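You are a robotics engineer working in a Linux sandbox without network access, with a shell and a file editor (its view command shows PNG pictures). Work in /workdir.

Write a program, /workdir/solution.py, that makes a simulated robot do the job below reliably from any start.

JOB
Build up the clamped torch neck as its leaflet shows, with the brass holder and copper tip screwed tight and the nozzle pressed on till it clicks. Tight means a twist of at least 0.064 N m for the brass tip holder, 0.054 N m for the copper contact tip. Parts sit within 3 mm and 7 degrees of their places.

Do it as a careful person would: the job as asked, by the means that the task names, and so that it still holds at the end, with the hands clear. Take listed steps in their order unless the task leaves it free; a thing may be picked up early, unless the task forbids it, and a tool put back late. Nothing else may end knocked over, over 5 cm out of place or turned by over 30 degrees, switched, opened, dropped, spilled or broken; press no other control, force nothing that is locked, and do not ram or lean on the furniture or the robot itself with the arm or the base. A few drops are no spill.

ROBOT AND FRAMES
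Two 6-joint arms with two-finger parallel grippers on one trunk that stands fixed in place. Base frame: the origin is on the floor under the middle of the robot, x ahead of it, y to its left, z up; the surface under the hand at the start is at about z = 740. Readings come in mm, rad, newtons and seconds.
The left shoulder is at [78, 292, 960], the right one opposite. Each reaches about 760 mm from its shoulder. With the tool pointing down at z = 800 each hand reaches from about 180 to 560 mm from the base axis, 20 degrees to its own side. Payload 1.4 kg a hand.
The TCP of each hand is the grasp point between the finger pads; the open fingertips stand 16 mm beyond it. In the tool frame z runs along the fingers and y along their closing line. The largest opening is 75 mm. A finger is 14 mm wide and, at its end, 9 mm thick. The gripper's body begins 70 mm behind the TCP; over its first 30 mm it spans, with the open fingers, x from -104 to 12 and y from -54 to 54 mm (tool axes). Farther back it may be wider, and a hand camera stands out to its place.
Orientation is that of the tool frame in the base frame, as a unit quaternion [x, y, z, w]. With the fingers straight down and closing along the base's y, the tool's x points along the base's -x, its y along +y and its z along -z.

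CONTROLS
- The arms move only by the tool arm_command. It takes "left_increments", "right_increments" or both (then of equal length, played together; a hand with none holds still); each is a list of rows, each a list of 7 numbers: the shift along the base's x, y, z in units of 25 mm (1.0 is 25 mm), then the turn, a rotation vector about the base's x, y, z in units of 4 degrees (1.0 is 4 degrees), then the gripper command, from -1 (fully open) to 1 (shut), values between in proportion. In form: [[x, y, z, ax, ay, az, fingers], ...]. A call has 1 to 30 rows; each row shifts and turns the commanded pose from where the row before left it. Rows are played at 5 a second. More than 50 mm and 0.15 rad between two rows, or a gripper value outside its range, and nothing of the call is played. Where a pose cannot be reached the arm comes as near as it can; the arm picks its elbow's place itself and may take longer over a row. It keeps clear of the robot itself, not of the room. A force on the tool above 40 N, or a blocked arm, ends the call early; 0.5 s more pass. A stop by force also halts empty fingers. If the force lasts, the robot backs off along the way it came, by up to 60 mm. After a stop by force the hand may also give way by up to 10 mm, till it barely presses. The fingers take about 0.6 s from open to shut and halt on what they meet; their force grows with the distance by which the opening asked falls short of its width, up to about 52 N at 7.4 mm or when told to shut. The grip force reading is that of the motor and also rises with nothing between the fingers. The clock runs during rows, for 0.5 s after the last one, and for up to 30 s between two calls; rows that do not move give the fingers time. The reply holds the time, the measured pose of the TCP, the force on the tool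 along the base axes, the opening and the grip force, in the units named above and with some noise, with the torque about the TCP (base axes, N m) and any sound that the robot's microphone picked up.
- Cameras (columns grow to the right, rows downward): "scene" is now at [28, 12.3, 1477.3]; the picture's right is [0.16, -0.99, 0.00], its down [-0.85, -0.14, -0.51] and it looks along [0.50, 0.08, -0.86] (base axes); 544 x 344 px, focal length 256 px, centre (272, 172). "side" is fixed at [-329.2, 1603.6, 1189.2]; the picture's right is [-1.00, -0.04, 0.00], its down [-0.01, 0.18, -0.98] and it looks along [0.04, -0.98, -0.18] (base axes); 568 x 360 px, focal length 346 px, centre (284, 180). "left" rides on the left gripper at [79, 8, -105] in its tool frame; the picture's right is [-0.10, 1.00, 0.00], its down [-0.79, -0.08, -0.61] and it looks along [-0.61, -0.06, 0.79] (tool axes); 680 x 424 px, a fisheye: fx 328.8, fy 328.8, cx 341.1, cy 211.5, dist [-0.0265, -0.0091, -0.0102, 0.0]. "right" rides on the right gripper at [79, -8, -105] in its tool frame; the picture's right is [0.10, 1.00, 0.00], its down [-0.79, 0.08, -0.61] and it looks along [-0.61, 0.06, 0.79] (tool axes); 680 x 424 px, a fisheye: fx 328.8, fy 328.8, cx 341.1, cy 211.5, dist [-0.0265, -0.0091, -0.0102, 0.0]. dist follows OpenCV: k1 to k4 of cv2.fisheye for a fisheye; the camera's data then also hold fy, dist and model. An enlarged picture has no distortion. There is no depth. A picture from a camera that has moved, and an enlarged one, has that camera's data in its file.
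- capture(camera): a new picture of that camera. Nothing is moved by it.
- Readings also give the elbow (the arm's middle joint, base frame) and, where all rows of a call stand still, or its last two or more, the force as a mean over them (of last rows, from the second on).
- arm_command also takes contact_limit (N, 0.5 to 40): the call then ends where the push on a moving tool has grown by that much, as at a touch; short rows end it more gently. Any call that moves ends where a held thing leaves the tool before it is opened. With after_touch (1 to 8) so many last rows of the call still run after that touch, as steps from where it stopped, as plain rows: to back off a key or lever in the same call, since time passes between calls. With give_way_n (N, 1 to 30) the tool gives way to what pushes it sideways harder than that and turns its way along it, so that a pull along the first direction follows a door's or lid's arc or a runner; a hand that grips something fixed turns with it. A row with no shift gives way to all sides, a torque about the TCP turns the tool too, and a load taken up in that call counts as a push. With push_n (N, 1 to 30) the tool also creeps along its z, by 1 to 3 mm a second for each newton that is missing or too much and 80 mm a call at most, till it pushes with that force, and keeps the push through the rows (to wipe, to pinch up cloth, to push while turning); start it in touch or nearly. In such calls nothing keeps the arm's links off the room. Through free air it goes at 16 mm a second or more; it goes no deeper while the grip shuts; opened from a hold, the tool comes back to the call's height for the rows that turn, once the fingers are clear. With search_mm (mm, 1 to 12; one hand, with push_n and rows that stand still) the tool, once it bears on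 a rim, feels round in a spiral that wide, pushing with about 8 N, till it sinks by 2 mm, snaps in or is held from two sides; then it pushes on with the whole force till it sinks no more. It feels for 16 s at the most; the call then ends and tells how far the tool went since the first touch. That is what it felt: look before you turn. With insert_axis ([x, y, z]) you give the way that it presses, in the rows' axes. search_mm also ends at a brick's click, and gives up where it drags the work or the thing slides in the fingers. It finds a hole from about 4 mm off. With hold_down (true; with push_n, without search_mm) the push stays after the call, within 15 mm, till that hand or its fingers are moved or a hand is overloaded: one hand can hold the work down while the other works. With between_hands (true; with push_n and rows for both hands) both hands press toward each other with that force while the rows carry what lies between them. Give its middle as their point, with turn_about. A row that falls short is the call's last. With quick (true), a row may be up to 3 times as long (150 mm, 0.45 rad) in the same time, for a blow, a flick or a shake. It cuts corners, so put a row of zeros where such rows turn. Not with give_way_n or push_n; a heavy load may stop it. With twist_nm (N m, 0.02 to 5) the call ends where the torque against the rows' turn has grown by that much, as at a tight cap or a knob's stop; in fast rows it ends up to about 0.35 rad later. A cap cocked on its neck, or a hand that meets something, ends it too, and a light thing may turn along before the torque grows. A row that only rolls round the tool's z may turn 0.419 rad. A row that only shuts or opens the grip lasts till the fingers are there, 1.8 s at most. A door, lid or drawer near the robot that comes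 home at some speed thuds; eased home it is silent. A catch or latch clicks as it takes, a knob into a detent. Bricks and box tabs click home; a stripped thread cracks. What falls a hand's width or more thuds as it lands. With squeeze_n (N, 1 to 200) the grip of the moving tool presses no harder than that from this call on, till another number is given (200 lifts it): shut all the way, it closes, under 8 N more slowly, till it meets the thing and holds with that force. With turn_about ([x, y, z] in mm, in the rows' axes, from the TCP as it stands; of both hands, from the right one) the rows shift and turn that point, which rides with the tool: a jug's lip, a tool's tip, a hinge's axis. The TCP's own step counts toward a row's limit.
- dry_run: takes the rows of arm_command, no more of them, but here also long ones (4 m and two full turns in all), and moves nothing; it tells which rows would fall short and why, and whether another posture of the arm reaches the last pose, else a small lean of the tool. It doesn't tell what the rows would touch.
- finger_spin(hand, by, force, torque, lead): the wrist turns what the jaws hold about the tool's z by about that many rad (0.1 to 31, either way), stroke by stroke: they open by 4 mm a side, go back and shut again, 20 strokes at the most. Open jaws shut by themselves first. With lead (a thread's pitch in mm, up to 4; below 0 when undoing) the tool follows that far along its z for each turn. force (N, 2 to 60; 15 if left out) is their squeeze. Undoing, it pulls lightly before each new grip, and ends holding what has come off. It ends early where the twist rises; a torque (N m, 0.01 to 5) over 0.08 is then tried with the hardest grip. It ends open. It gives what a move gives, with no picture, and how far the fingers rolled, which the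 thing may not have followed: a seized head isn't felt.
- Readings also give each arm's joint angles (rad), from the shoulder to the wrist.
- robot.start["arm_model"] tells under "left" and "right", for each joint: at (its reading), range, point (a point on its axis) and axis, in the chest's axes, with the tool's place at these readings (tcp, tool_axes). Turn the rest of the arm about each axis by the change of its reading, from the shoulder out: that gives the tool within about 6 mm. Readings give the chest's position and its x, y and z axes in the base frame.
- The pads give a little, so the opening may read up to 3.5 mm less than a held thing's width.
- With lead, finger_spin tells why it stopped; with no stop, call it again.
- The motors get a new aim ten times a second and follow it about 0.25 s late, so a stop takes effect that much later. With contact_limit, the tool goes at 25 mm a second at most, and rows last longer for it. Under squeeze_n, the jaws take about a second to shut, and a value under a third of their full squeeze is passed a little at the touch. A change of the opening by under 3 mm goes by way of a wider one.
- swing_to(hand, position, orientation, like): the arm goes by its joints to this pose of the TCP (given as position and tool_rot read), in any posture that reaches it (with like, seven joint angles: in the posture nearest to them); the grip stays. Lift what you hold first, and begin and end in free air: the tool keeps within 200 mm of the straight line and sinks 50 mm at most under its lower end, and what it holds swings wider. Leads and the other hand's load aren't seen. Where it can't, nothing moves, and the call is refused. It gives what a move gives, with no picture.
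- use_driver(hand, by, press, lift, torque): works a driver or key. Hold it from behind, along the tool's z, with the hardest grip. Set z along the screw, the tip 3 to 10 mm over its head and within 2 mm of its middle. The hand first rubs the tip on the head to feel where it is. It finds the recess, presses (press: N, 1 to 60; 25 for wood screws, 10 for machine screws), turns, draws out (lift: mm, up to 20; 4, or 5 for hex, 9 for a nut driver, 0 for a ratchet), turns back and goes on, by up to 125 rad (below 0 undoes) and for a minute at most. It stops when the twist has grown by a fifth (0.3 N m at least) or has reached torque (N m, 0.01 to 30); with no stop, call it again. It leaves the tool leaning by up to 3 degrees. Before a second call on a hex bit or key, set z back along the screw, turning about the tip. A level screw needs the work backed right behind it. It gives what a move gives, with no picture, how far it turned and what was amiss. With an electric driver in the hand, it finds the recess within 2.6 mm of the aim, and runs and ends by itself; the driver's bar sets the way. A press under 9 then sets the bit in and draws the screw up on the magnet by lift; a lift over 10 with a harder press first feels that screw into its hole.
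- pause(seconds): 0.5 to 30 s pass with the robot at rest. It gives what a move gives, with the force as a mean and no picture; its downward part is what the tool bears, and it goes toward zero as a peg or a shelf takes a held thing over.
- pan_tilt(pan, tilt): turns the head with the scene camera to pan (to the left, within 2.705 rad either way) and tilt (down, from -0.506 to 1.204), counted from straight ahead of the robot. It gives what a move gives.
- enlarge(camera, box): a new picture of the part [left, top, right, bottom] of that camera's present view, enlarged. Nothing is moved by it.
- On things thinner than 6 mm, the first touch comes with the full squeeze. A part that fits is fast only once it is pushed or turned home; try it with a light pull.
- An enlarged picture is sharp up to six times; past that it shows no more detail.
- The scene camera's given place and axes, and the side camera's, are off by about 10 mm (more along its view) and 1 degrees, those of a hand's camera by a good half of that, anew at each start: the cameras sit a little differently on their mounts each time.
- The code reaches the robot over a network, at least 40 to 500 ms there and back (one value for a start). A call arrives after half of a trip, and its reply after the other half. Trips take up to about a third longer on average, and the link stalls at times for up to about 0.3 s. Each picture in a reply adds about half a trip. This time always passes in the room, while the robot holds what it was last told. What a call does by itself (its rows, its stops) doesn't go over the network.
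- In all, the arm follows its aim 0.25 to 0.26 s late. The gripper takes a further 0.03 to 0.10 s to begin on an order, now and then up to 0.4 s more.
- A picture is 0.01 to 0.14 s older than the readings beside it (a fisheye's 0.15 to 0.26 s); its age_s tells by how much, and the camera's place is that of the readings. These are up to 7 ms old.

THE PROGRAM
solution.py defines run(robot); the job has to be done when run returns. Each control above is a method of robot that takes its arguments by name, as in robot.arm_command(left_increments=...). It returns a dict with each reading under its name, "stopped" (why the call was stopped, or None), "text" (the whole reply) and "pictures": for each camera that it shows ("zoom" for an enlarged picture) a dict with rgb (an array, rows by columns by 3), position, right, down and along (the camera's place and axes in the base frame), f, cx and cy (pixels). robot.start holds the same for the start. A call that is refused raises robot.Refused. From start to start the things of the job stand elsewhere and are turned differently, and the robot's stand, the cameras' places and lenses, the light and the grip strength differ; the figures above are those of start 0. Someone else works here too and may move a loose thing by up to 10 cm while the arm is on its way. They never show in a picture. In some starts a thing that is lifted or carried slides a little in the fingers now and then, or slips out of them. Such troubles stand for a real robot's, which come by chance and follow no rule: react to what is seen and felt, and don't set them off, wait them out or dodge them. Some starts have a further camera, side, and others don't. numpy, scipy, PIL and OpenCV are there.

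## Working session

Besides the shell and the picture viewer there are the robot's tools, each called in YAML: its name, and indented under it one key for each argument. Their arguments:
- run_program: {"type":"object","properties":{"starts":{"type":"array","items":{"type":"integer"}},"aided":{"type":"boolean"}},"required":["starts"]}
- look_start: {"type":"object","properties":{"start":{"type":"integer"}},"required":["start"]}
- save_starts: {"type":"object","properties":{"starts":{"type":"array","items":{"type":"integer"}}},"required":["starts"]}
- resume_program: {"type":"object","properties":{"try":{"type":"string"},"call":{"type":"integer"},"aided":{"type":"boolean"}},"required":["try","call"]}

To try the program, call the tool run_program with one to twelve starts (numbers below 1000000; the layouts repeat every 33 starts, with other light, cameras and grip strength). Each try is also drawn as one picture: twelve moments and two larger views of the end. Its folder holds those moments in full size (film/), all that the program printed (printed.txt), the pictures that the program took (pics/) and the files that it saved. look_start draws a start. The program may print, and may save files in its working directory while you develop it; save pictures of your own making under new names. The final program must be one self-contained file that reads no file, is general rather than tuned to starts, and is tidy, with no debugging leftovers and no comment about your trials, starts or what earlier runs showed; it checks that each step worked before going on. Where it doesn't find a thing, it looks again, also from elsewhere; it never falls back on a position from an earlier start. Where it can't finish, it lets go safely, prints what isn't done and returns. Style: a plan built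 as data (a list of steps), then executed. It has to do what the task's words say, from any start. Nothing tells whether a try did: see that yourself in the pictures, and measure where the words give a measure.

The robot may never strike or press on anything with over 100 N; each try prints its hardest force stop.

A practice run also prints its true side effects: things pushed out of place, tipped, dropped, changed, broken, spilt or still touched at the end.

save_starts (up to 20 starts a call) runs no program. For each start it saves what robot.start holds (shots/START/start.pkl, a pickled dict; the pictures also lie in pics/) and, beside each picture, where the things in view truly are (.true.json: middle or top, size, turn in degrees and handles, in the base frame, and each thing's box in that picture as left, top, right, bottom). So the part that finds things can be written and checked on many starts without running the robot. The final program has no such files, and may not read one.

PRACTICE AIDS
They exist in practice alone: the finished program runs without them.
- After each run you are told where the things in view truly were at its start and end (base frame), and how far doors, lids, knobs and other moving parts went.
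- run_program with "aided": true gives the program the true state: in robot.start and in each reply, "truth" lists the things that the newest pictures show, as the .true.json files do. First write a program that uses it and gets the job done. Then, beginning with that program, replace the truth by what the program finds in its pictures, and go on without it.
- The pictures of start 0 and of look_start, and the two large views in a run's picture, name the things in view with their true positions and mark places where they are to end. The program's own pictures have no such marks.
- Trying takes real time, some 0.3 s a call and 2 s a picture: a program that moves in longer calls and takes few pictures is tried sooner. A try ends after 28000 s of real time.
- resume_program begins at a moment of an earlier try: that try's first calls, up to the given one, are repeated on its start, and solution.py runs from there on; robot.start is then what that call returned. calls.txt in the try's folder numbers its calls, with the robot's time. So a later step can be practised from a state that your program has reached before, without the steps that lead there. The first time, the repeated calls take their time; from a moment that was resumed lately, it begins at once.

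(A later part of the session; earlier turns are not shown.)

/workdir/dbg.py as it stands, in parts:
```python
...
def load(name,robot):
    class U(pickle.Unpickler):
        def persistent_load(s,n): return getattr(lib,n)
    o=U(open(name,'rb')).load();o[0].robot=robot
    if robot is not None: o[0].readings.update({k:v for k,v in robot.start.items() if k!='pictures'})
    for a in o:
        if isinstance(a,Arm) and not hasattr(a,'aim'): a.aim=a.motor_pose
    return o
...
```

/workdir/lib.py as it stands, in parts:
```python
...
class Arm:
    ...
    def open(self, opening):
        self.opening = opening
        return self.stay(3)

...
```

```bash
cd /workdir && cat src/c_vision.py src/d_kinematics.py
```

```text
# ---------------------------------------------------------------- fitting shapes to pictures

def camera_pose(picture):
    u, _, vt = np.linalg.svd(np.array([picture["right"], picture["down"], picture["along"]], float).T)
    return frame(picture["position"], u @ vt)


class View:
    """An undistorted picture, the pose of its camera, and the things in it that may hide others."""

    def __init__(self, picture, pose, blockers=()):
        self.rgb, self.pose, self.blockers = np.asarray(picture["rgb"]), pose, list(blockers)
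        self.f, self.centre = picture["f"], np.array([picture["cx"], picture["cy"]]) - 0.5
        smooth = cv2.GaussianBlur(self.rgb.astype(np.float32), (0, 0), 1.0)
        level = cv2.GaussianBlur(smooth.mean(-1), (0, 0), 3)[..., None] + 25
        self.gradient = [cv2.Sobel(smooth, -1, 1 - k, k) / (8 * level) for k in (0, 1)]

    @property
    def eye(self):
        return self.pose[:3, 3]

    def project(self, points):
        local = (points - self.eye) @ self.pose[:3, :3]
        return self.centre + self.f * local[..., :2] / local[..., 2:]

    def ray(self, pixels):
        flat = (np.asarray(pixels, float) - self.centre) / self.f
        return unit(np.concatenate([flat, np.ones(flat.shape[:-1] + (1,))], -1) @ self.pose[:3, :3].T)

    def shows(self, pixels, border=4):
        return ((pixels > border) & (pixels < np.array(self.rgb.shape[1::-1]) - border)).all(-1)

    def outline(self, shape, pose, step=0.6, whole=False, hidden=False):
        """The visible edge points of a shape: in space, in the picture, and their normals in the picture."""
        points, directions = shape.edges(carry(inverse(pose), self.eye), step)
        points, directions = carry(pose, points), directions @ pose[:3, :3].T
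        keep = np.ones(len(points), bool) if whole else self.shows(self.project(points))
        for blocker, place in self.blockers:
            if blocker is not shape and not hidden:
                back = inverse(place)
                keep &= ~blocker.hides(carry(back, points), carry(back, self.eye))
        points, directions = points[keep], directions[keep]
        pixels = self.project(points)
        along = unit(self.project(points + 0.01 * directions) - pixels)
        return points, pixels, along[:, ::-1] * [-1, 1]

    def edges_near(self, pixels, normals, reach, most=5):
        """The picture's edges along each point's normal: their distances, and how clear they are (0 to 1)."""
        offsets = np.arange(-reach - 0.5, reach + 0.51, 0.5)
        across = 0
        for aside in (-1.5, 0, 1.5):
            at = pixels[:, None] + offsets[:, None] * normals[:, None] + aside * (normals[:, ::-1] * [1, -1])[:, None]
            across = across + sum(cv2.remap(self.gradient[k], at.astype(np.float32), None, cv2.INTER_LINEAR)
                                  * normals[:, k, None, None] for k in (0, 1)) / 3
        strength = np.linalg.norm(across, axis=-1)
        left, middle, right = strength[:, :-2], strength[:, 1:-1], strength[:, 2:]
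        peaks = middle * ((middle >= left) & (middle > right))
        distance = offsets[1:-1] + 0.5 * np.clip(0.5 * (left - right) / np.minimum(left - 2 * middle + right, -1e-9), -1, 1)
        best = np.argsort(-peaks, axis=1)[:, :most]
        return np.take_along_axis(distance, best, 1), np.clip((np.take_along_axis(peaks, best, 1) - 0.006) / 0.02, 0, 1)


class Fit:
    """The pose at which shapes lie best on the edges in some views, given a prior pose and its covariance."""
    PIXEL_ERROR = 2.5
    THOROUGH, QUICK = ((14, 160), (9, 160), (4, 30), (2.5, 1)), ((12, 40), (5, 10))

    def __init__(self, pairs, prior, covariance, start=None, rounds=THOROUGH):
        self.prior, self.stiffness = prior, np.linalg.inv(covariance)
        self.pose, self.score, self.count = prior if start is None else start, 0.0, 0
        self.information, self.random = np.zeros((6, 6)), np.random.default_rng(0)
        for reach, tries in rounds:
            found = [self.measure(view, shape, reach) for view, shape in pairs]
            found = [edges for edges in found if edges is not None]
            if sum(len(edges[0]) for edges in found) < 12:
                self.score = 0.0
                return
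            self.improve(*(np.concatenate(column) for column in zip(*found)), reach, tries)

    def measure(self, view, shape, reach):
        points, pixels, normals = view.outline(shape, self.pose)
        if len(points):
            motions = list(np.eye(3)) + [np.cross(axis, points - self.pose[:3, 3]) for axis in np.eye(3)]
            slopes = [((view.project(points + 1e-4 * m) - pixels) * normals).sum(1) * 1e4 for m in motions]
            return np.array(slopes).T, *view.edges_near(pixels, normals, reach)

    def improve(self, slopes, distance, clarity, reach, tries):
        """Pulls many scattered poses to the edges nearest them, and keeps the one that ends best."""
        self.count, stride = len(slopes), -(-len(slopes) // 160) if tries > 1 else 1
        slopes, distance, clarity = slopes[::stride], distance[::stride], clarity[::stride]
        to_prior, worth = difference(self.prior, self.pose), stride / self.PIXEL_ERROR ** 2
        scatter = np.linalg.inv(slopes.T @ slopes / len(slopes) * (5 / reach) ** 2 + self.stiffness)
        steps = self.random.normal(size=(tries, 6)) @ np.linalg.cholesky(scatter).T * np.linspace(0, 1.3, tries)[:, None]
        products = (slopes[:, :, None] * slopes[:, None]).reshape(-1, 36)
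        for width in np.geomspace(0.3 * reach + 0.5, 0.9, 8):
            miss = (distance.T[:, None] - steps @ slopes.T).astype(np.float32)
            trust = clarity.T[:, None].astype(np.float32) / (1 + (miss / np.float32(width)) ** 2) ** 2
            trust *= trust.max(0) / (trust.sum(0) + 1e-6) * worth
            information = (trust.sum(0) @ products).reshape(-1, 6, 6)
            pull = (trust * miss).sum(0) @ slopes + (to_prior - steps) @ self.stiffness
            steps = steps + np.linalg.solve(information + self.stiffness, pull[..., None])[..., 0]
        miss = distance.T[:, None] - steps @ slopes.T
        agreement = (clarity.T[:, None] * np.exp(-(miss / 1.2) ** 2)).max(0).sum(1)
        best = np.argmax(agreement * worth - 0.5 * (((steps - to_prior) @ self.stiffness) * (steps - to_prior)).sum(1))
        self.pose, self.information = nudged(self.pose, steps[best]), information[best]
        self.score = float((clarity.T * (abs(miss[:, best]) < 1.2)).max(0).mean())


def candidates(view, shape, poses, radius, shrink=3):
    """Slides the outline of each pose over the picture; gives (match, moved pose), the best first."""
    small = np.log(cv2.resize(view.rgb.astype(np.float32), None, fx=1 / shrink, fy=1 / shrink,
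                              interpolation=cv2.INTER_AREA) + 25)
    gx, gy = cv2.Sobel(small, -1, 1, 0) / 8, cv2.Sobel(small, -1, 0, 1) / 8
    xx, yy, xy = (gx * gx).sum(-1), (gy * gy).sum(-1), (gx * gy).sum(-1)
    field = (np.dstack([xx - yy, 2 * xy]) / (xx + yy + 0.02 ** 2)[..., None]).astype(np.float32)
    found = []
    for pose in poses:
        distance = np.linalg.norm(pose[:3, 3] - view.eye)
        margin = int(radius * view.f / distance / shrink) + 1
        _, pixels, normals = view.outline(shape, pose, 1.0, whole=True, hidden=radius > 10)
        if len(pixels) < 12:
            continue
        cells = np.round((pixels + 0.5) / shrink - 0.5).astype(int)
        low, size = cells.min(0), np.ptp(cells, axis=0) + 1
        template = np.zeros((size[1], size[0], 2), np.float32)
        np.add.at(template, tuple((cells - low).T[::-1]),
                  np.c_[normals[:, 0] ** 2 - normals[:, 1] ** 2, 2 * normals[:, 0] * normals[:, 1]])
        window = cv2.warpAffine(field, np.c_[np.eye(2), margin - low], tuple(int(n) for n in size + 2 * margin))
        _, match, _, place = cv2.minMaxLoc(cv2.matchTemplate(window, template, cv2.TM_CCORR) / len(pixels))
        sight = view.ray(view.project(pose[:3, 3]) + (np.array(place) - margin) * shrink)
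        found.append((match, frame(view.eye + sight * distance, pose[:3, :3])))
    return sorted(found, key=lambda item: -item[0])


def locate(view, shape, prior, covariance, radius, attitudes=(np.eye(3),)):
    """Finds a shape that may be off its prior pose by up to radius, and fits it."""
    sight = prior[:3, 3] - view.eye
    steps = int(radius / (0.025 * np.linalg.norm(sight)) + 0.8)
    poses = [frame(view.eye + sight * 1.025 ** k, prior[:3, :3] @ R) for k in range(-steps, steps + 1) for R in attitudes]
    starts = [pose for _, pose in candidates(view, shape, poses, radius)[:4]] or [prior]
    fits = [Fit([(view, shape)], frame(prior[:3, 3], pose[:3, :3]), covariance, pose, Fit.QUICK) for pose in starts]
    best = max(fits, key=lambda fit: fit.score)
    return Fit([(view, shape)], best.prior, covariance, best.pose)


# ---------------------------------------------------------------- the arms' kinematics

LIMITS = np.array([[-2.583, 3.019], [-1.535, 2.059], [0.035, 3.054], [-1.535, 1.535], [0.035, 3.106], [-2.059, 2.059]])
LINKS = np.array([[20, 0, 0], [0, 0, 264], [245, 0, 60], [0, 0, -74], [0, 0, 0], [-44, 0, -166.3]])
HOME = np.array([0, 0, 90, 90, 90, 0]) * DEG
STRAIGHT_ELBOW = np.arctan2(60, 245)
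FINGERS_DOWN = np.diag([-1.0, 1.0, -1.0])
SHOULDER_PLAY = 0.12 * DEG


def leaning(yaw, lean):
    """Fingers pointing down and, by lean, towards the heading yaw; the closing line is level."""
    return rotation(yaw * UP) @ rotation([0, -lean, 0]) @ FINGERS_DOWN


class Chain:
    """One arm's links, each with a small unknown shift and turn that is learnt from looks at the neck."""

    def __init__(self, side):
        self.sign = 1 if side == "right" else -1
        self.shoulder = np.array([60, -300.0 * self.sign, 960])
        self.axes = np.array([[0, 0, 1], [0, 1, 0], [0, 1, 0], [0, 1, 0], [-1, 0, 0], [0, 0, -1]], float)
        self.axes[[0, 4, 5]] *= self.sign
        self.errors = np.zeros((7, 6))
        self.doubt = np.tile([5, 5, 5, 0.5 * DEG, 0.5 * DEG, 0.5 * DEG], (7, 1))
        self.doubt[:6, 3:] += 2.5 * DEG * abs(self.axes)
        self.doubt[0, :3], self.doubt[6] = 20, [8, 8, 8, DEG, DEG, DEG]

    def frames(self, q, errors=None):
        """The frame before each joint, and last the tool frame."""
        p, R, frames = self.shoulder, np.eye(3), []
        for k in range(7):
            if errors is not None:
                p, R = p + R @ errors[k, :3], R @ rotation(errors[k, 3:])
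            frames.append(frame(p, R if k < 6 else R @ FINGERS_DOWN))
            if k < 6:
                R = R @ rotation(self.axes[k] * (q[k] - HOME[k]))
                p = p + R @ LINKS[k]
        return frames

    def correction(self, q, slack=0.0):
        """What takes a pose as the motors read it to where it truly is."""
        true_q = q - [SHOULDER_PLAY * slack, 0, 0, 0, 0, 0]
        return self.frames(true_q, self.errors)[6] @ inverse(self.frames(q)[6])

    def slopes(self, q, point):
        """How a pose at point, riding on the tool, moves with each link error."""
        frames, columns = self.frames(q, self.errors), []
        frames[6] = frames[6] @ frame(R=FINGERS_DOWN)
        for T in frames:
            R = T[:3, :3]
            columns.append(np.block([[R, np.cross(R.T, point - T[:3, 3]).T], [np.zeros((3, 3)), R]]))
        return np.hstack(columns)

    def joints(self, T):
        """The joint angles for a pose as the motors read it; beyond reach the elbow's angle falls below straight."""
        wrist = carry(T, [-44, 0, -166.3]) - self.shoulder
        back = rotation(-heading(wrist) * UP)
        hand = back @ T[:3, :3] @ FINGERS_DOWN
        pitch, roll = np.arctan2(hand[0, 2], hand[2, 2]), np.arcsin(np.clip(-hand[1, 2], -1, 1))
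        spin = heading((rotation([-roll, 0, 0]) @ rotation([0, -pitch, 0]) @ hand)[:, 0])
        out, up = np.hypot(*wrist[:2]) - 20 + 74 * np.sin(pitch), wrist[2] + 74 * np.cos(pitch)
        span, upper, fore = np.hypot(out, up), LINKS[1, 2], np.linalg.norm(LINKS[2])
        lift = np.arctan2(out, up) - np.arccos(np.clip((span ** 2 + upper ** 2 - fore ** 2) / (2 * span * upper), -1, 1))
        droop = STRAIGHT_ELBOW - np.arctan2(up - upper * np.cos(lift), out - upper * np.sin(lift))
        elbow = droop - lift + np.pi / 2 - max(0, span - upper - fore) / 100
        return np.array([self.sign * heading(wrist), lift, elbow, pitch - droop + np.pi / 2,
                         np.pi / 2 - self.sign * roll, -self.sign * spin])

    def solve(self, T, slack=0.0, rounds=4):
        """The joint angles and the motors' pose that put the tool truly at T."""
        aim = T
        for _ in range(rounds):
            aim = inverse(self.correction(self.joints(aim), slack)) @ T
        return self.joints(aim), aim


def headroom(q):
    """How far the joints are from their stops, and the elbow from straight, in rad."""
    return min((q - LIMITS[:, 0]).min(), (LIMITS[:, 1] - q).min(), (q[2] - STRAIGHT_ELBOW - 0.2) / 2)
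```

```bash
cd /workdir && cat src/e_bench.py src/f_arm.py src/g_calibrate.py
```

```text
# ---------------------------------------------------------------- the bench, and what the hand must keep clear of

TABLE, NECK_HEIGHT, BOARD_THICKNESS = 740.0, 143.5, 12.0


class Trouble(Exception):
    """A step did not work out."""


class Part:
    """A part of the torch. Its frame sits in the middle of its lower end, with z along its axis."""

    def __init__(self, name, shape, width, length, reversible, seat, band):
        self.name, self.shape, self.width, self.length, self.reversible = name, shape, width, length, reversible
        self.seat = seat        # height of its lower end over the neck's top face, once fitted
        self.band = band        # the stretch of its length that can be gripped
        self.radius = width / 2 / (np.cos(30 * DEG) if shape is HOLDER else 1)
        self.pose = None        # where it was last seen
        self.mounted = False

    def middle(self, pose=None):
        return carry(self.pose if pose is None else pose, [0, 0, self.length / 2])

    def ends(self, pose):
        return carry(pose, [[0, 0, 0], [0, 0, self.length]])

    def spheres(self):
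        size = min(self.radius, self.length / 2, 6.0)
        rim = circle(1, 0, 1)[2][::2] * (self.radius - size)
        heights = np.linspace(size, self.length - size, int(self.length / 10) + 2)
        return np.array([np.r_[p + z * UP, size] for z in heights for p in rim])


def hand_spheres(gap, sign):
    """Spheres (x, y, z, radius) that fill the fingers, the gripper's body and its camera, in the tool frame."""
    rows = ((14.5, 1.6, (5.5, 0.5, -4)), (10, 2.1, (5, -2, -8)), (4, 2.7, (4.5, -4, -13)), (-4, 3.4, (4, -4, -12, -21)),
            (-14, 4.5, (3, -6, -16, -30)), (-28, 7.5, (0, -12, -26, -41)), (-44, 11, (-3, -20, -38, -54)),
            (-60, 13, (-4, -24, -44, -66, -88)))
    spheres = [(x, side * (gap / 2 + r), z, r) for z, r, xs in rows for x in xs for side in (1, -1)]
    spheres += [(x, y, z, 19) for x in np.linspace(-88, -4, 5) for y in np.linspace(-38, 38, 4) for z in (-86, -112)]
    spheres += [(84, -8 * sign, -112, 24), (50, 0, -125, 22), (20, 0, -125, 24), (-44, 0, -160, 48)]
    return np.array(spheres, float)


def to_box(points, pose, half):
    beyond = abs(carry(inverse(pose), points)) - half
    return np.linalg.norm(np.maximum(beyond, 0), axis=1) + np.minimum(beyond.max(1), 0)


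def to_cylinder(points, pose, radius, low, high):
    local = carry(inverse(pose), points)
    beyond = np.c_[np.hypot(local[:, 0], local[:, 1]) - radius, np.maximum(low - local[:, 2], local[:, 2] - high)]
    return np.linalg.norm(np.maximum(beyond, 0), axis=1) + np.minimum(beyond.max(1), 0)


def to_rod(points, a, b, radius):
    a, along = np.array(a), np.subtract(b, a)
    nearest = a + np.clip((points - a) @ along / (along @ along), 0, 1)[:, None] * along
    return np.linalg.norm(points - nearest, axis=1) - radius


class Bench:
    """What is known of the bench: the neck's frame (x towards the leaflet), the peg board and the parts."""
    PEGS = ((-128, 10.5), (0, 10), (64, 7), (128, 3))

    def __init__(self, parts):
        self.parts, self.neck, self.board = parts, None, None

    def stack(self):
        """The neck and the parts on it, as (shape, pose)."""
        return [(NECK, self.neck)] + [(part.shape, part.pose) for part in self.parts if part.mounted]

    def distances(self, points, ignore=()):
        """The distance of each point from the nearest solid thing."""
        local = carry(inverse(self.neck), points)
        found = [points[:, 2] - TABLE, to_box(points, frame([0, 0, 460]), [150, 400, 460]),
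                 to_box(local, frame(Plate.CENTRE + 6 * UP), np.r_[Plate.HALF, 6])]
        found += [to_rod(local, *rod) for rod in (Plate.BODY[0], Plate.BODY[1], Plate.BODY[3])]
        if NECK not in ignore:
            found += [to_cylinder(local, frame(), r, -52, top) for r, top in ((13.5, -28), (10, 0), (3, 8))]
        if self.board is not None:
            found.append(to_box(points, self.board, [160, 28, BOARD_THICKNESS]))
            found += [to_cylinder(points, self.board @ frame([x, 0, 0]), r, 0, 26) for x, r in self.PEGS]
        found += [to_cylinder(points, part.pose, part.radius, 0, part.length)
                  for part in self.parts if part.pose is not None and part.shape not in ignore]
        return np.min(found, 0)

    def clearance(self, spheres, ignore=()):
        return (self.distances(spheres[:, :3], ignore) - spheres[:, 3]).min()

    def intrusion(self, spheres):
        """How deep spheres reach into the bench's back row, where the leaflet and the welding sets stand."""
        x, y, z = carry(inverse(self.neck), spheres[:, :3]).T
        height, r = z + NECK_HEIGHT, spheres[:, 3]
        leaflet = np.minimum(x - 75 - 0.45 * height, 275 - height) + r
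        welders = np.min([x - 20, -250 - y, 320 - height], 0) + r
        return max(0.0, leaflet.max(), welders.max())


def placed(spheres, pose):
    return np.c_[carry(pose, spheres[:, :3]), spheres[:, 3]]


# ---------------------------------------------------------------- one arm with its hand and camera

PARKED = np.array([-1.45, -0.3, 1.55, 1.45, 1.57, 0.0])
WIDE_OPEN = 75.0


def quaternion_matrix(quaternion):
    x, y, z, w = unit(quaternion)
    cross = np.array([[0, -z, y], [z, 0, -x], [-y, x, 0]])
    return np.eye(3) + 2 * w * cross + 2 * cross @ cross


class Link:
    """The robot's controls, keeping the newest readings."""

    def __init__(self, robot):
        self.robot, self.readings = robot, dict(robot.start)

    def call(self, control, **arguments):
        try:
            reply = getattr(self.robot, control)(**arguments)
        except self.robot.Refused as refusal:
            raise Trouble(f"{control} was refused: {refusal}") from None
        self.readings.update(reply)
        return reply


class Arm:
    """Moves the point between the fingers to true poses, and takes pictures whose true poses are known."""

    def __init__(self, link, side, bench):
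        self.link, self.side, self.bench, self.chain = link, side, bench, Chain(side)
        self.lens = link.readings["pictures"][side]
        self.mount = inverse(self.motor_pose) @ camera_pose(self.lens)
        self.fingers = frame()      # the fingers' true frame in the tool frame, as the camera sees them
        self.slack = 0.0            # which side of its play the shoulder is on, -1 to 1
        self.aim = self.motor_pose  # the pose last asked of the motors
        self.opening = WIDE_OPEN    # the opening asked for
        self.sightings = []
        self.load, self.hold = None, None   # the part in the hand and its pose in the fingers' frame

    def read(self, name):
        return np.array(self.link.readings[f"{self.side}_{name}"], float)

    @property
    def q(self):
        return np.delete(self.read("joint angles"), 2)

    @property
    def gap(self):
        return float(self.read("finger_gap"))

    @property
    def motor_pose(self):
        return frame(self.read("position"), quaternion_matrix(self.read("tool_rot")))

    @property
    def pose(self):
        return self.chain.correction(self.q, self.slack) @ self.motor_pose @ self.fingers

    @property
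    def camera(self):
        return self.pose @ inverse(self.fingers) @ self.mount

    def joints_for(self, pose):
        return self.chain.solve(pose @ inverse(self.fingers), rounds=3)[0]

    def reach(self, pose):
        return headroom(self.joints_for(pose))

    def spheres(self, pose, opening=None):
        return placed(hand_spheres(self.gap if opening is None else opening, self.chain.sign), pose)

    # -- moving

    def rows(self, aims):
        steps = [difference(b, a) for a, b in zip([self.aim] + aims, aims)]
        grip = float(np.clip(1 - 2 * self.opening / WIDE_OPEN, -1, 1))
        return [[*map(float, step[:3] / 25), *map(float, step[3:] / (4 * DEG)), grip] for step in steps]

    def play(self, aims, **options):
        """Sends the motors through these poses, a row each; gives the last reply."""
        rows = self.rows(aims)
        shoulder = [self.q[0]] + [self.chain.joints(aim)[0] for aim in aims]
        for first in range(0, len(rows), 30):
            reply = self.link.call("arm_command", **{f"{self.side}_increments": rows[first:first + 30]}, **options)
            if reply["stopped"]:
                shoulder = shoulder[:1]
                break
        yielding = reply["stopped"] or "push_n" in options or "give_way_n" in options or "out of reach" in reply["text"]
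        self.aim = self.motor_pose if yielding else aims[-1]
        for turn in np.diff(shoulder[:max(1, len(shoulder) - 1)] + [self.q[0]]):
            self.slack = float(np.clip(self.slack + turn / SHOULDER_PLAY, -1, 1))
        return reply

    def follow(self, poses, **options):
        aims, slack, shoulder = [], self.slack, self.q[0]
        for pose in poses:
            turn = self.chain.solve(pose @ inverse(self.fingers), slack)[0][0] - shoulder
            slack, shoulder = float(np.clip(slack + turn / SHOULDER_PLAY, -1, 1)), shoulder + turn
            aims.append(self.chain.solve(pose @ inverse(self.fingers), slack)[1])
        return self.play(aims, **options)

    def line(self, goal, step=15.0, **options):
        start = self.chain.correction(self.q, self.slack) @ self.aim @ self.fingers
        way = difference(goal, start)
        count = int(max(np.linalg.norm(way[:3]) / step, np.linalg.norm(way[3:]) / 0.1)) + 1
        return self.follow([nudged(start, way * k / count) for k in range(1, count + 1)], **options)

    def settle(self, goal, tolerance=0.6, tries=4):
        """Nudges the hand till the readings put it at the goal."""
        asked = goal
        for _ in range(tries):
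            miss = difference(goal, self.pose)
            if np.linalg.norm(miss[:3]) < tolerance:
                return
            asked = nudged(asked, 0.4 * miss)
            self.line(asked)

    def stay(self, count=1, **options):
        return self.play([self.aim] * count, **options)

    def open(self, opening):
        self.opening = opening
        return self.stay(3)

    def shut(self, squeeze):
        self.opening = 0.0
        return self.stay(7, squeeze_n=squeeze)

    def joint_path(self, corners):
        path = []
        for a, b in zip([self.q] + corners, corners):
            count = int(max(abs(b - a).max() / 0.09, abs((b - a)[:3]).sum() / 0.065, abs((b - a)[1:4].sum()) / 0.08)) + 1
            path += [a + (b - a) * k / count for k in range(1, count + 1)]
        return path

    def body(self, q):
        """Spheres of the forearm, the hand and its load at these joint angles."""
        frames = self.chain.frames(q, self.chain.errors)
        pose = frames[6] @ self.fingers
        spheres = [self.spheres(pose), np.c_[np.linspace(frames[2][:3, 3], frames[3][:3, 3], 5), np.full(5, 50)]]
        if self.load is not None:
            spheres.append(placed(self.load.spheres(), pose @ self.hold))
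        return np.vstack(spheres)

    def risk(self, path, margin):
        """How much closer than its ends allow, or than the margin, a path comes to things."""
        bodies = [self.body(q) for q in [self.q] + path]
        room = np.array([self.bench.clearance(body) for body in bodies])
        depth = np.array([self.bench.intrusion(body) for body in bodies])
        rank = np.arange(len(bodies))
        wanted = np.minimum(margin, np.minimum(room[0] + 3 * rank, room[-1] + 3 * rank[::-1]))
        return max((wanted - room).max(), depth.max() - max(depth[0], depth[-1]))

    def travel(self, goal, margin=22.0):
        """Goes to a pose, or to six joint angles, by a way that is clear of everything known."""
        end = self.joints_for(goal) if np.ndim(goal) == 2 else np.array(goal)
        if headroom(end) < 0:
            raise Trouble(f"the {self.side} arm cannot reach there")
        random = np.random.default_rng(len(self.sightings))
        ways = [[end]]
        for lift in (0.15, 0.3, 0.5):
            above = [q - lift * np.array([0, 1, 0, -0.6, 0, 0]) for q in (self.q, end)]
            ways += [[above[0], end], [above[1], end], above + [end]]
        for _ in range(60):
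            ways.append([q + random.normal([0, -0.25, 0, 0, 0, 0], 0.25) for q in (self.q, end)] + [end])
        for way in ways:
            path = self.joint_path(way)
            if min(map(headroom, way)) >= 0 and self.risk(path, margin) < 1.0:
                aims = [self.chain.frames(q)[6] for q in path]
                if self.possible(aims):
                    reply = self.play(aims)
                    if reply["stopped"]:
                        raise Trouble(f"the {self.side} arm was stopped on its way: {reply['stopped']}")
                    return
        raise Trouble(f"no clear way for the {self.side} arm")

    def possible(self, aims):
        """Whether the robot expects to get through these poses without meeting itself."""
        stride = -(-len(aims) // 30)
        rows = self.rows(aims[::-1][::stride][::-1])
        return "fall short" not in self.link.call("dry_run", **{f"{self.side}_increments": rows})["text"]

    # -- looking

    def pixels(self, points):
        local = carry(inverse(self.camera), points)
        aside = np.linalg.norm(local[:, :2], axis=1, keepdims=True)
        angle = np.minimum(np.arctan2(aside, local[:, 2:]), 1.3)
        bent = angle * (1 + sum(k * angle ** (2 * n + 2) for n, k in enumerate(self.lens["dist"])))
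        return [self.lens["cx"], self.lens["cy"]] + self.lens["f"] * bent * local[:, :2] / aside

    def look(self, points, margin):
        """An enlarged picture round these points, with the fingers and the known things as blockers."""
        pixels, size = self.pixels(points), np.array(self.lens["rgb"].shape[1::-1])
        pad = margin * self.lens["f"] / np.linalg.norm(np.mean(points, 0) - self.camera[:3, 3])
        side = np.minimum(max(np.ptp(pixels, axis=0).max() + 2 * pad, 113), size)
        corner = np.clip((pixels.min(0) + pixels.max(0) - side) / 2, 0, size - side)
        box = [int(n) for n in (*corner, *(corner + side))]
        picture = self.link.call("enlarge", camera=self.side, box=box)["pictures"]["zoom"]
        view = View(picture, self.chain.correction(self.q, self.slack) @ camera_pose(picture), self.bench.stack())
        view.hand = view.pose @ inverse(self.mount) @ self.fingers
        view.blockers.append((Fingers(self.gap), view.hand))
        if self.load is not None:
            view.blockers.append((self.load.shape, view.hand @ self.hold))
        return view

    def find_fingers(self):
        """Measures where the fingertips are from the camera; gives how well they were seen."""
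        view = self.look(carry(self.pose, [[0, s * (self.gap / 2 + 8), z] for s in (1, -1) for z in (16, -25)]), 12)
        view.blockers = []
        fit = locate(view, Fingers(self.gap), view.hand, spread(6, 0.3), 12)
        if fit.score > 0.45:
            self.fingers = self.fingers @ inverse(view.hand) @ fit.pose
        return fit.score

    def learn(self, view, fit):
        """Takes in a sighting of the neck and solves for the link errors anew."""
        noise = np.linalg.inv(fit.information + np.linalg.inv(spread(50, 30))) + spread(0.45, 0.18)
        on_tool = self.mount @ inverse(view.pose) @ fit.pose
        self.sightings.append((self.q - [SHOULDER_PLAY * self.slack, 0, 0, 0, 0, 0], on_tool, np.linalg.inv(noise)))
        chain, stiffness = self.chain, np.diag(self.chain.doubt.ravel() ** -2.0)
        for attempt in range(4):
            normal, pull = stiffness.copy(), -stiffness @ chain.errors.ravel()
            for q, on_tool, weight in self.sightings:
                seen = chain.frames(q, chain.errors)[6] @ on_tool
                miss, slopes = difference(self.bench.neck, seen), chain.slopes(q, seen[:3, 3])
                weight = weight / (1 + (miss @ weight @ miss / 15 if attempt > 1 else 0))
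                normal, pull = normal + slopes.T @ weight @ slopes, pull + slopes.T @ weight @ miss
            chain.errors = chain.errors + np.linalg.solve(normal, pull).reshape(7, 6)
        self.uncertainty = np.linalg.inv(normal)


# ---------------------------------------------------------------- learning an arm's errors from looks at the neck

def outward(arm, point):
    return heading(point - arm.chain.shoulder)


def facing(point, yaw, lean, back):
    """A hand pose whose camera sees the point between the fingertips, this far beyond them."""
    R = leaning(yaw, lean)
    return frame(point - back * R @ unit([-79, 0, 105]), R)


def sight_neck(arm, with_plate):
    """Looks at the neck and learns from it; gives whether it was seen."""
    bench = arm.bench
    doubt = spread(30, 4)
    if arm.sightings:
        slopes = arm.chain.slopes(arm.q, bench.neck[:3, 3])
        doubt = 4 * slopes @ arm.uncertainty @ slopes.T + spread(1, 0.4)
    radius = min(55.0, 3 + 1.5 * np.sqrt(np.diag(doubt)[:3].max()))
    close = arm.look(carry(bench.neck, [[0, 0, 8], [0, 0, -38]]), radius + 8)
    close.blockers = [blocker for blocker in close.blockers if blocker[0] is not NECK]
    fit = locate(close, NECK, bench.neck, doubt, radius)
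    if fit.score < 0.5:
        return False
    if with_plate:
        wide = arm.look(carry(fit.pose, Plate.CENTRE + [[0, 95, 0], [0, -95, 0]]), 50)
        wide.blockers = [blocker for blocker in wide.blockers if blocker[0] is not NECK]
        attitudes = [frame(fit.pose[:3, 3], rotation(a * DEG * UP) @ fit.pose[:3, :3]) for a in (-4, -2, 0, 2, 4)]
        starts = [frame(fit.pose[:3, 3], swing(T[:3, :3] @ Plate.CENTRE, carry(moved, Plate.CENTRE) - T[:3, 3]) @ T[:3, :3])
                  for T in attitudes for _, moved in candidates(wide, Plate(), [T], 14, 2)]
        pairs = [(close, NECK), (wide, Plate())]
        both = max((Fit(pairs, bench.neck, doubt, start) for start in starts), key=lambda both: both.score)
        if Fit(pairs[1:], both.pose, spread(0.05, 0.02), rounds=[(2.5, 1)]).score > 0.45:
            fit = both
    arm.learn(close, fit)
    return True


def calibrate(arm, near):
    """Looks at the neck from several sides: from afar, and with near also from the postures of the work."""
    top = arm.bench.neck[:3, 3]
    radial = outward(arm, top)
    looks = [(0, 15, 130, True), (35, 10, 110, True), (-35, 10, 110, True), (0, 30, 80, True)]
    if near:
        looks += [(30, 40, 30, False), (-30, 40, 30, False), (-55, 55, 30, False), (0, 50, 30, False), (55, 55, 30, False)]
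    for turn, lean, back, with_plate in looks:
        aim = top + (0 if with_plate else 40) * UP
        poses = [facing(aim, radial + turn * DEG, lean * DEG, back + extra) for extra in (0, 25, 50, 90, 140, 200)]
        poses = [pose for pose in poses if arm.reach(pose) > 0.08]
        if poses and (with_plate or len(arm.sightings) >= 2):
            arm.travel(poses[0])
            sight_neck(arm, with_plate)
    if len(arm.sightings) < 3:
        raise Trouble(f"the {arm.side} hand's camera does not find the neck")
```

```bash
cd /workdir && cat exp.py dbg.py solution.py | head -400
```

```text
from dbg import *
IMS=[];VIEWS=[]
def grasp(part,spin,lean,low,beyond=3):
    R=leaning(spin,lean);h=low+16*np.cos(lean)+7*np.sin(lean)
    return frame([-beyond*np.cos(spin),-beyond*np.sin(spin),h],R)
def see(A,part,prior,cov,radius,keep=True):
    v=A.look(part.ends(prior),radius+part.radius+3)
    f=locate(v,part.shape,prior,cov,radius,[rotation(UP*a*DEG) for a in (0,20,-20)] if part.shape is HOLDER and radius>5 else [np.eye(3)])
    if keep: IMS.append(draw(v,[(part.shape,f.pose)]));VIEWS.append((part.name,v,f.pose))
    return v,f
def tr(link,part):
    t=truth(link,part.name);return t and (t['centre'],t['yaw'],t['tilt'],t['foot_top_z'])
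def see_hold(A,cov=spread(1.5,3)):
    part=A.load;v,f=see(A,part,A.pose@A.hold,cov,3);h=inverse(v.hand)@f.pose
    print('hold change',dd(h,A.hold),'score',round(f.score,2),f.count,'mid',part.middle(f.pose),'tilt',np.degrees(f.pose[:2,2]),'truth',tr(A.link,part));A.hold=h
def pick(A,part,lean,low,squeeze=15):
    b=A.bench;op=part.width+22
    def choose():
        best=None
        for s in np.arange(0,360,60 if part.shape is HOLDER else 10)*DEG+(30*DEG if part.shape is HOLDER else 0):
            G=grasp(part,s,lean,low);T=part.pose@G
            r=min(A.reach(T),A.reach(raised(T,35)))
            if r<0.05: continue
            c=min(b.clearance(A.spheres(raised(T,z),op)[A.spheres(T,op)[:,2]>part.pose[2,3]+8],[part.shape]) for z in (0,15,35))
            sc=min(c,12)+10*min(r,.4)
            if best is None or sc>best[0]: best=sc,G,c,r
        print('grasp',best[2:],show(part.pose@best[1]));return best[1]
    G=choose();A.opening=op
    A.travel(raised(part.pose@G,35))
    v,f=see(A,part,part.pose,spread(10,[1,1,30]),15);print('seen',dd(f.pose,part.pose),f.score);part.pose=frame(f.pose[:3,3],rotation(UP*heading(f.pose[:3,0])))
    G=choose()
    A.line(raised(part.pose@G,8),10)
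    v,f=see(A,part,part.pose,spread(1.5,[.7,.7,3]),3);print('seen',dd(f.pose,part.pose),f.score);part.pose=frame(f.pose[:3,3],rotation(UP*heading(f.pose[:3,0])))
    A.line(part.pose@G,4);print('miss',dd(A.pose,part.pose@G));A.settle(part.pose@G);print('miss',dd(A.pose,part.pose@G))
    A.hold=inverse(A.pose)@part.pose
    r=A.shut(squeeze);print('gap',A.gap,A.read('grasp_force'),A.read('force'),dd(A.pose,part.pose@G))
    A.load=part;part.pose=None;see_hold(A)
    A.line(raised(A.pose,20),8);see_hold(A)
def above(A,z,turn=0):
    """hand pose with the held part upright on the neck axis, its foot z over the top face"""
    top=A.bench.neck[:3,3];T=frame(top+z*UP)@inverse(A.hold)
    return turned(T,outward(A,top)+turn-heading(-T[:3,1][[1,0]]*[-1,1]),top)
def sight(A):
    b=A.bench;v=A.look(carry(b.neck,[[0,0,8],[0,0,-38]]),10);v.blockers=[x for x in v.blockers if x[0] is not NECK]
    f=locate(v,NECK,b.neck,spread(1.2,.5),4);print('neck',dd(f.pose,b.neck),round(f.score,2),f.count);IMS.append(draw(v,[(NECK,f.pose)]))
    if f.score>.45: A.learn(v,f)
    return f
def st(A,tag=''):
    r=A.link.readings;P=A.pose@A.hold if A.hold is not None else A.pose
    print(tag,'foot',P[:3,3]-A.bench.neck[:3,3],'tilt',np.degrees(P[:2,2]),'yaw %.1f'%np.degrees(heading(P[:3,0])),'F',A.read('force'),'M',A.read('wrist_torque'),'gap',A.gap,A.read('grasp_force'),'|',r['stopped'],[l for l in r['text'].split('\n') if not l.startswith(('time','left','right_','chest','head','right joints','truth'))])
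def done(cols=4):
    if IMS: sheet(IMS,cols,'ims.png')
    for _,v,_ in VIEWS: v.gradient=None
    class L: robot=None;readings={'time':0}
    save('views.pkl',Link.__new__(Link).__class__ and mklink(),VIEWS)
def mklink():
    l=Link.__new__(Link);l.robot=None;l.readings={'time':0};return l
def views(run):
    out=load(f'/workdir/runs/{run}/views.pkl',None)[1]
    for _,v,_ in out:
        w=View(dict(rgb=v.rgb,f=v.f,cx=0,cy=0),v.pose);v.gradient=w.gradient
    return out
def attempt(A,keys,z0,bias=0,side=0,turn=0):
    keys=[(o,z+z0,t) for o,z,t in keys];o,z,t=keys[0]
    A.line(at(A,o+bias,z+4,t,turn,side),3);goal=at(A,o+bias,z,t,turn,side);A.line(goal,1.2)
    e=difference(A.pose,goal)[:3];trim=frame(-e*[.5,.5,1])
    A.follow([trim@T for T in path(A,keys,turn,side,bias)]);return e,foot(A)
def capture(A,keys,z0,trials,z_in,turn=0):
    for bias,side in trials:
        e,b=attempt(A,keys,z0,bias,side,turn)
        print(bias,side,e,b-[0,0,z0,0,0],'IN' if b[2]<z0+z_in else '--',A.read('force'),A.link.readings['stopped'] or '',extra(A.link) or '',end=' ')
        A.line(at(A,b[0],z0+6,keys[-1][2],turn,b[1]),2)
        print('out %.1f'%(foot(A)[2]-z0),end=' ')
        v,f=see(A,A.load,A.pose@A.hold,spread(3,8),3,False);h=inverse(v.hand)@f.pose;print('slid',np.round([np.linalg.norm(x) for x in dd(h,A.hold).reshape(2,3)],1),round(f.score,2));A.hold=h
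def at(A,off,z,tilt,turn=0,side=0):
    top=A.bench.neck[:3,3];y=outward(A,top)+turn;h=np.array([np.cos(y),np.sin(y),0]);t=np.cross(UP,h)
    T=above(A,z,turn)
    return frame(off*h+side*t)@turned(T,-tilt*DEG,top+z*UP,t)
def path(A,keys,turn=0,side=0,bias=0,step=1.2):
    keys=np.array(keys,float);out=[]
    for a,b in zip(keys,keys[1:]):
        n=int(max(abs(b-a)/[step,step,2.5]))+1
        out+=[a+(b-a)*k/n for k in range(1,n+1)]
    return [at(A,o+bias,z,t,turn,side) for o,z,t in out]
def foot(A):
    top=A.bench.neck[:3,3];Rr=rotation(-outward(A,top)*UP);P=A.pose@A.hold
    return np.r_[Rr@(P[:3,3]-top),np.degrees((Rr@P[:3,2])[:2])]
def extra(link): return [l for l in link.readings['text'].split('\n') if not l.startswith(('time','left','right_','chest','head','right joints','truth'))]
from lib import *
from PIL import Image
import pickle
np.set_printoptions(precision=2,suppress=True,linewidth=170)
def draw(view,items,zoom=1,crop=None,flip=True,gamma=0.75):
    im=cv2.resize(view.rgb,None,fx=zoom,fy=zoom,interpolation=cv2.INTER_CUBIC)
    im=(255*(im/255.)**gamma).astype(np.uint8);pts=[]
    for shape,pose in items:
        _,px,n=view.outline(shape,pose,0.6)
        if not len(px): continue
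        d,w=[x[:,0] for x in view.edges_near(px,n,1.5)];pts.append(px)
        for uv,r,ww in zip(px,d,w):
            u,v=np.round((uv+.5)*zoom-.5).astype(int)
            cv2.circle(im,(int(u),int(v)),1 if zoom>1 else 0,(0,255,0) if abs(r)<1.2 and ww>.3 else (255,0,255),-1)
    if crop and pts:
        p=np.vstack(pts);c=((p.min(0)+p.max(0))/2*zoom).astype(int);w,h=crop
        im=np.pad(im,((h,h),(w,w),(0,0)))[c[1]+h-h//2:c[1]+h+h//2,c[0]+w-w//2:c[0]+w+w//2]
    return im[::-1,::-1] if flip else im
def sheet(ims,cols,path='/workdir/v/a.png'):
    h=max(i.shape[0] for i in ims);w=max(i.shape[1] for i in ims);rows=-(-len(ims)//cols)
    W=np.zeros((rows*h,cols*w,3),np.uint8)
    for k,i in enumerate(ims): W[k//cols*h:k//cols*h+i.shape[0],k%cols*w:k%cols*w+i.shape[1]]=i
    Image.fromarray(W).save(path)
import lib,os,copy
NAMES={'ring':'insulator ring','holder':'brass tip holder','diffuser':'gas diffuser','tip':'copper contact tip','nozzle':'conical nozzle'}
def mkparts():
    return [Part('insulator ring',RING,29,12,True,-28,(0,12)),Part('brass tip holder',HOLDER,12,26,True,0,(0,26)),Part('gas diffuser',DIFFUSER,20,24,True,0,(0,24)),Part('copper contact tip',TIP,10,34,False,18,(8,27)),Part('conical nozzle',NOZZLE,27,76,False,-16,(0,54))]
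def truth(link,name):
    return next((t for t in link.readings.get('truth',[]) if t['name']==name),None)
def from_truth(link,bench):
    for p in bench.parts:
        t=truth(link,p.name)
        if t and not p.mounted: p.pose=frame([*t['centre'][:2],t['foot_top_z'][0]],rotation(UP*t['yaw']*DEG))
    t=truth(link,'blue peg board')
    if t: bench.board=frame([*t['centre'][:2],740],rotation(UP*t['yaw']*DEG))
def save(name,link,*objs):
    r=link.robot;link.robot=None
    ids={id(getattr(lib,n)):n for n in('NECK','RING','HOLDER','DIFFUSER','TIP','NOZZLE')}
    class P(pickle.Pickler):
        def persistent_id(s,o): return ids.get(id(o))
    P(open(name,'wb')).dump((link,)+objs);link.robot=r
    print('SAVED',name,'time',link.readings['time'])
def load(name,robot):
    class U(pickle.Unpickler):
        def persistent_load(s,n): return getattr(lib,n)
    o=U(open(name,'rb')).load();o[0].robot=robot
    if robot is not None: o[0].readings.update({k:v for k,v in robot.start.items() if k!='pictures'})
    for a in o:
        if isinstance(a,Arm) and not hasattr(a,'aim'): a.aim=a.motor_pose
    return o
def show(T): return f"{T[:3,3]} z{np.degrees(T[:2,2])} yaw {np.degrees(heading(T[:3,0])):.1f}"
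def dd(a,b): return difference(a,b)*[1,1,1,57.3,57.3,57.3]
import json,glob
def picfile(path):
    p=json.load(open(path[:-4]+'.json'));p['rgb']=np.asarray(Image.open(path).convert('RGB'));return p
import sys; sys.path.insert(0,'/workdir')
from exp import *
def run(robot):
    link=Link(robot);bench=Bench(mkparts());T={t['name']:t for t in robot.start['truth']}
    for side in ('left','right'):
        A=Arm(link,side,bench)
        aims=[A.chain.frames(q)[6] for q in A.joint_path([np.r_[A.q[0],PARKED[1:]],PARKED])]
        print(side,A.q,A.possible(aims),A.play(aims)['stopped'],A.q-PARKED)
    link.call('pan_tilt',pan=0,tilt=1.0)
    r=link.call('capture',camera='scene');p=r['pictures']['scene'];T.update({t['name']:t for t in r['truth']})
    v=View(p,camera_pose(p));b=T['blue peg board'];B=frame([*b['centre'][:2],750],rotation(UP*wrapped(b['yaw']*DEG+np.pi/2,np.pi)))
    pics=[p]
    for x in (-40,170):
        for y in (-210,20,250):
            c=np.clip(v.project(carry(B,[x,y,0])),46,[498,298]).astype(int)
            r=link.call('enlarge',camera='scene',box=[int(n) for n in(*(c-45),*(c+46))]);pics.append(r['pictures']['zoom']);T.update({t['name']:t for t in r['truth']})
    print([q['rgb'].shape for q in pics[:2]],pics[1]['f'])
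    pickle.dump((pics,T),open('survey.pkl','wb'))
```

```bash
cd /workdir && ls runs | tail -30; ls runs/028_start13 runs/028_start13/pics | head -40; python - <<'E'
import pickle,json
for n in range(20):
    s=pickle.load(open(f'shots/{n}/start.pkl','rb'))
    print(n,list(s['pictures']),[round(x,2) for x in s['head pan, tilt']],s['left_position'],s['right_position'])
E
cat shots/13/pics/*scene.true.json | head -80
```

```text
006_start33
007_start0
008_start0
009_start0
010_start0
011_start0
012_start0
013_start0
014_start0
015_start0
016_start0
017_start0
018_start0
019_start0
020_start0
021_start0
022_start0
023_start0
024_start0
025_start0
026_start0
027_start0
028_start0
028_start11
028_start12
028_start13
028_start16
028_start18
028_start6
028_start8
runs/028_start13:
calls.txt
film
film.png
pics
printed.txt
solution.py

runs/028_start13/pics:
000_left.json
000_left.png
000_right.json
000_right.png
000_scene.json
000_scene.png
000_side.json
000_side.png
0 ['scene', 'right', 'left', 'side'] [0.16, 1.04] [285.5, 174.7, 1025.5] [305.9, -300.1, 1025.4]
1 ['scene', 'right', 'left', 'side'] [-0.28, 0.99] [276.3, 187.3, 1025.5] [400.5, -299.9, 884.1]
2 ['scene', 'right', 'left', 'side'] [0.4, 1.03] [298.5, 149.4, 1025.8] [261.6, -458.6, 1024.1]
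3 ['scene', 'right', 'left', 'side'] [0.06, 1.04] [259.0, 88.6, 1025.5] [308.4, -300.8, 1025.7]
4 ['scene', 'right', 'left', 'side'] [0.13, 1.08] [266.3, 451.1, 1025.6] [307.0, -300.6, 1025.9]
5 ['scene', 'right', 'left', 'side'] [0.3, 1.02] [314.8, 239.1, 1025.5] [262.0, -79.5, 1025.5]
6 ['scene', 'right', 'left', 'side'] [0.06, 1.06] [308.0, 298.6, 1024.3] [289.1, -170.6, 1025.3]
7 ['scene', 'right', 'left', 'side'] [0.06, 1.05] [261.0, 83.0, 1025.7] [305.8, -301.0, 1024.2]
8 ['scene', 'right', 'left', 'side'] [0.07, 1.07] [302.0, 142.0, 1025.9] [301.6, -143.3, 1025.8]
9 ['scene', 'right', 'left', 'side'] [0.12, 1.08] [255.1, 96.9, 1025.6] [301.3, -143.5, 1025.7]
10 ['scene', 'right', 'left', 'side'] [0.14, 1.09] [264.9, 64.5, 1024.4] [292.3, -163.6, 1025.8]
11 ['scene', 'right', 'left', 'side'] [-0.27, 1.13] [248.6, 471.2, 1023.6] [263.1, -72.7, 1025.5]
12 ['scene', 'right', 'left', 'side'] [-0.16, 1.05] [252.8, 105.2, 1025.6] [253.6, -100.3, 1025.8]
13 ['scene', 'right', 'left', 'side'] [-0.33, 1.01] [308.0, 299.4, 1025.7] [254.4, -352.3, 1025.5]
14 ['scene', 'right', 'left', 'side'] [0.16, 1.07] [244.9, 479.4, 1026.4] [389.3, -221.0, 884.5]
15 ['scene', 'right', 'left', 'side'] [-0.13, 1.07] [284.1, 176.6, 1025.5] [399.1, -301.2, 884.4]
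16 ['scene', 'right', 'left', 'side'] [0.78, 0.93] [253.0, 303.6, 1025.6] [399.3, -301.0, 884.3]
17 ['scene', 'right', 'left', 'side'] [-0.3, 1.07] [251.8, 104.5, 1025.7] [278.4, -183.4, 1025.6]
18 ['scene', 'right', 'left', 'side'] [0.45, 1.14] [309.3, 246.3, 1025.7] [399.6, -300.8, 884.5]
19 ['scene', 'right', 'left', 'side'] [0.08, 1.03] [297.6, 151.2, 1025.8] [248.5, -115.2, 1025.4]
{"time_s": 0.0, "things": [{"name": "insulator ring", "centre": [260.0, -447.0, 746.0], "size": [29.0, 29.0, 12.0], "yaw": 162.0, "tilt": 0, "foot_top_z": [740.0, 752.0], "box": [374, 196, 385, 206]}, {"name": "gas diffuser", "centre": [388.0, -110.0, 752.0], "size": [20.0, 20.0, 24.0], "yaw": -143.0, "tilt": 0, "foot_top_z": [740.0, 764.0], "box": [255, 191, 262, 201]}, {"name": "brass tip holder", "centre": [525.0, -177.0, 753.0], "size": [12.0, 14.0, 26.0], "yaw": -5.0, "tilt": 0, "foot_top_z": [740.0, 766.0]}, {"name": "copper contact tip", "centre": [523.0, -245.0, 757.0], "size": [10.0, 10.0, 34.0], "yaw": -134.0, "tilt": 0, "foot_top_z": [740.0, 774.0]}, {"name": "conical nozzle", "centre": [362.0, -331.0, 778.0], "size": [27.0, 27.0, 76.0], "yaw": 110.0, "tilt": 0, "foot_top_z": [740.0, 816.0], "box": [325, 168, 338, 188]}, {"name": "yellow plug", "centre": [236.0, -505.0, 749.0], "size": [18.0, 18.0, 61.0], "yaw": -135.0, "tilt": 90, "foot_top_z": [740.0, 758.0], "box": [396, 192, 406, 210]}, {"name": "yellow control lead", "centre": [132.0, -443.0, 745.0], "corners": [[70.0, -409.0, 743.0], [173.0, -526.0, 749.0], [215.0, -484.0, 749.0], [98.0, -381.0, 743.0]], "top_z": 749.0, "box": [394, 209, 421, 226]}, {"name": "blue peg board", "centre": [361.0, -213.0, 753.0], "size": [320.0, 56.0, 26.0], "yaw": -135.0, "tilt": 0, "foot_top_z": [740.0, 766.0], "box": [243, 167, 348, 225]},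 {"name": "yellow plug", "centre": [193.0, -547.0, 749.0], "size": [18.0, 18.0, 61.0], "yaw": -135.0, "tilt": 90, "foot_top_z": [740.0, 758.0], "box": [417, 200, 427, 219]}, {"name": "black plug", "centre": [140.0, -600.0, 751.0], "size": [22.0, 22.0, 61.0], "yaw": -135.0, "tilt": 90, "foot_top_z": [740.0, 762.0]}, {"name": "black power lead", "centre": [37.0, -539.0, 746.0], "corners": [[-26.0, -512.0, 744.0], [77.0, -622.0, 751.0], [120.0, -579.0, 751.0], [10.0, -477.0, 744.0]], "top_z": 751.0, "box": [441, 254, 471, 293]}, {"name": "black plug", "centre": [98.0, -642.0, 751.0], "size": [22.0, 22.0, 61.0], "yaw": -135.0, "tilt": 90, "foot_top_z": [740.0, 762.0]}, {"name": "leaflet", "centre": [619.0, -490.0, 873.0], "size": [420.0, 193.0, 265.0], "yaw": -136.0, "tilt": 0, "foot_top_z": [740.0, 1005.0], "box": [276, 21, 416, 154]}]}
```

```bash
cd /workdir && python mont.py v/a.png 4 0.9 $(for n in $(seq 0 19); do ls shots/$n/pics/*scene.png; done); cat mont.py
```

```text
import sys
from PIL import Image, ImageDraw
def mont(files, out, cols=2, scale=1.0, label=True):
    ims=[Image.open(f).convert('RGB') for f in files]
    ims=[i.resize((int(i.width*scale),int(i.height*scale)),Image.LANCZOS) if scale!=1 else i for i in ims]
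    w=max(i.width for i in ims);h=max(i.height for i in ims)
    rows=(len(ims)+cols-1)//cols
    M=Image.new('RGB',(w*cols,h*rows))
    d=ImageDraw.Draw(M)
    for k,i in enumerate(ims):
        M.paste(i,((k%cols)*w,(k//cols)*h))
        if label: d.text(((k%cols)*w+2,(k//cols)*h+2),'/'.join(files[k].split('/')[-3:]).replace('/pics',''),fill=(255,255,0))
    M.save(out)
if __name__=='__main__':
    mont(sys.argv[4:],sys.argv[1],int(sys.argv[2]),float(sys.argv[3]))
```

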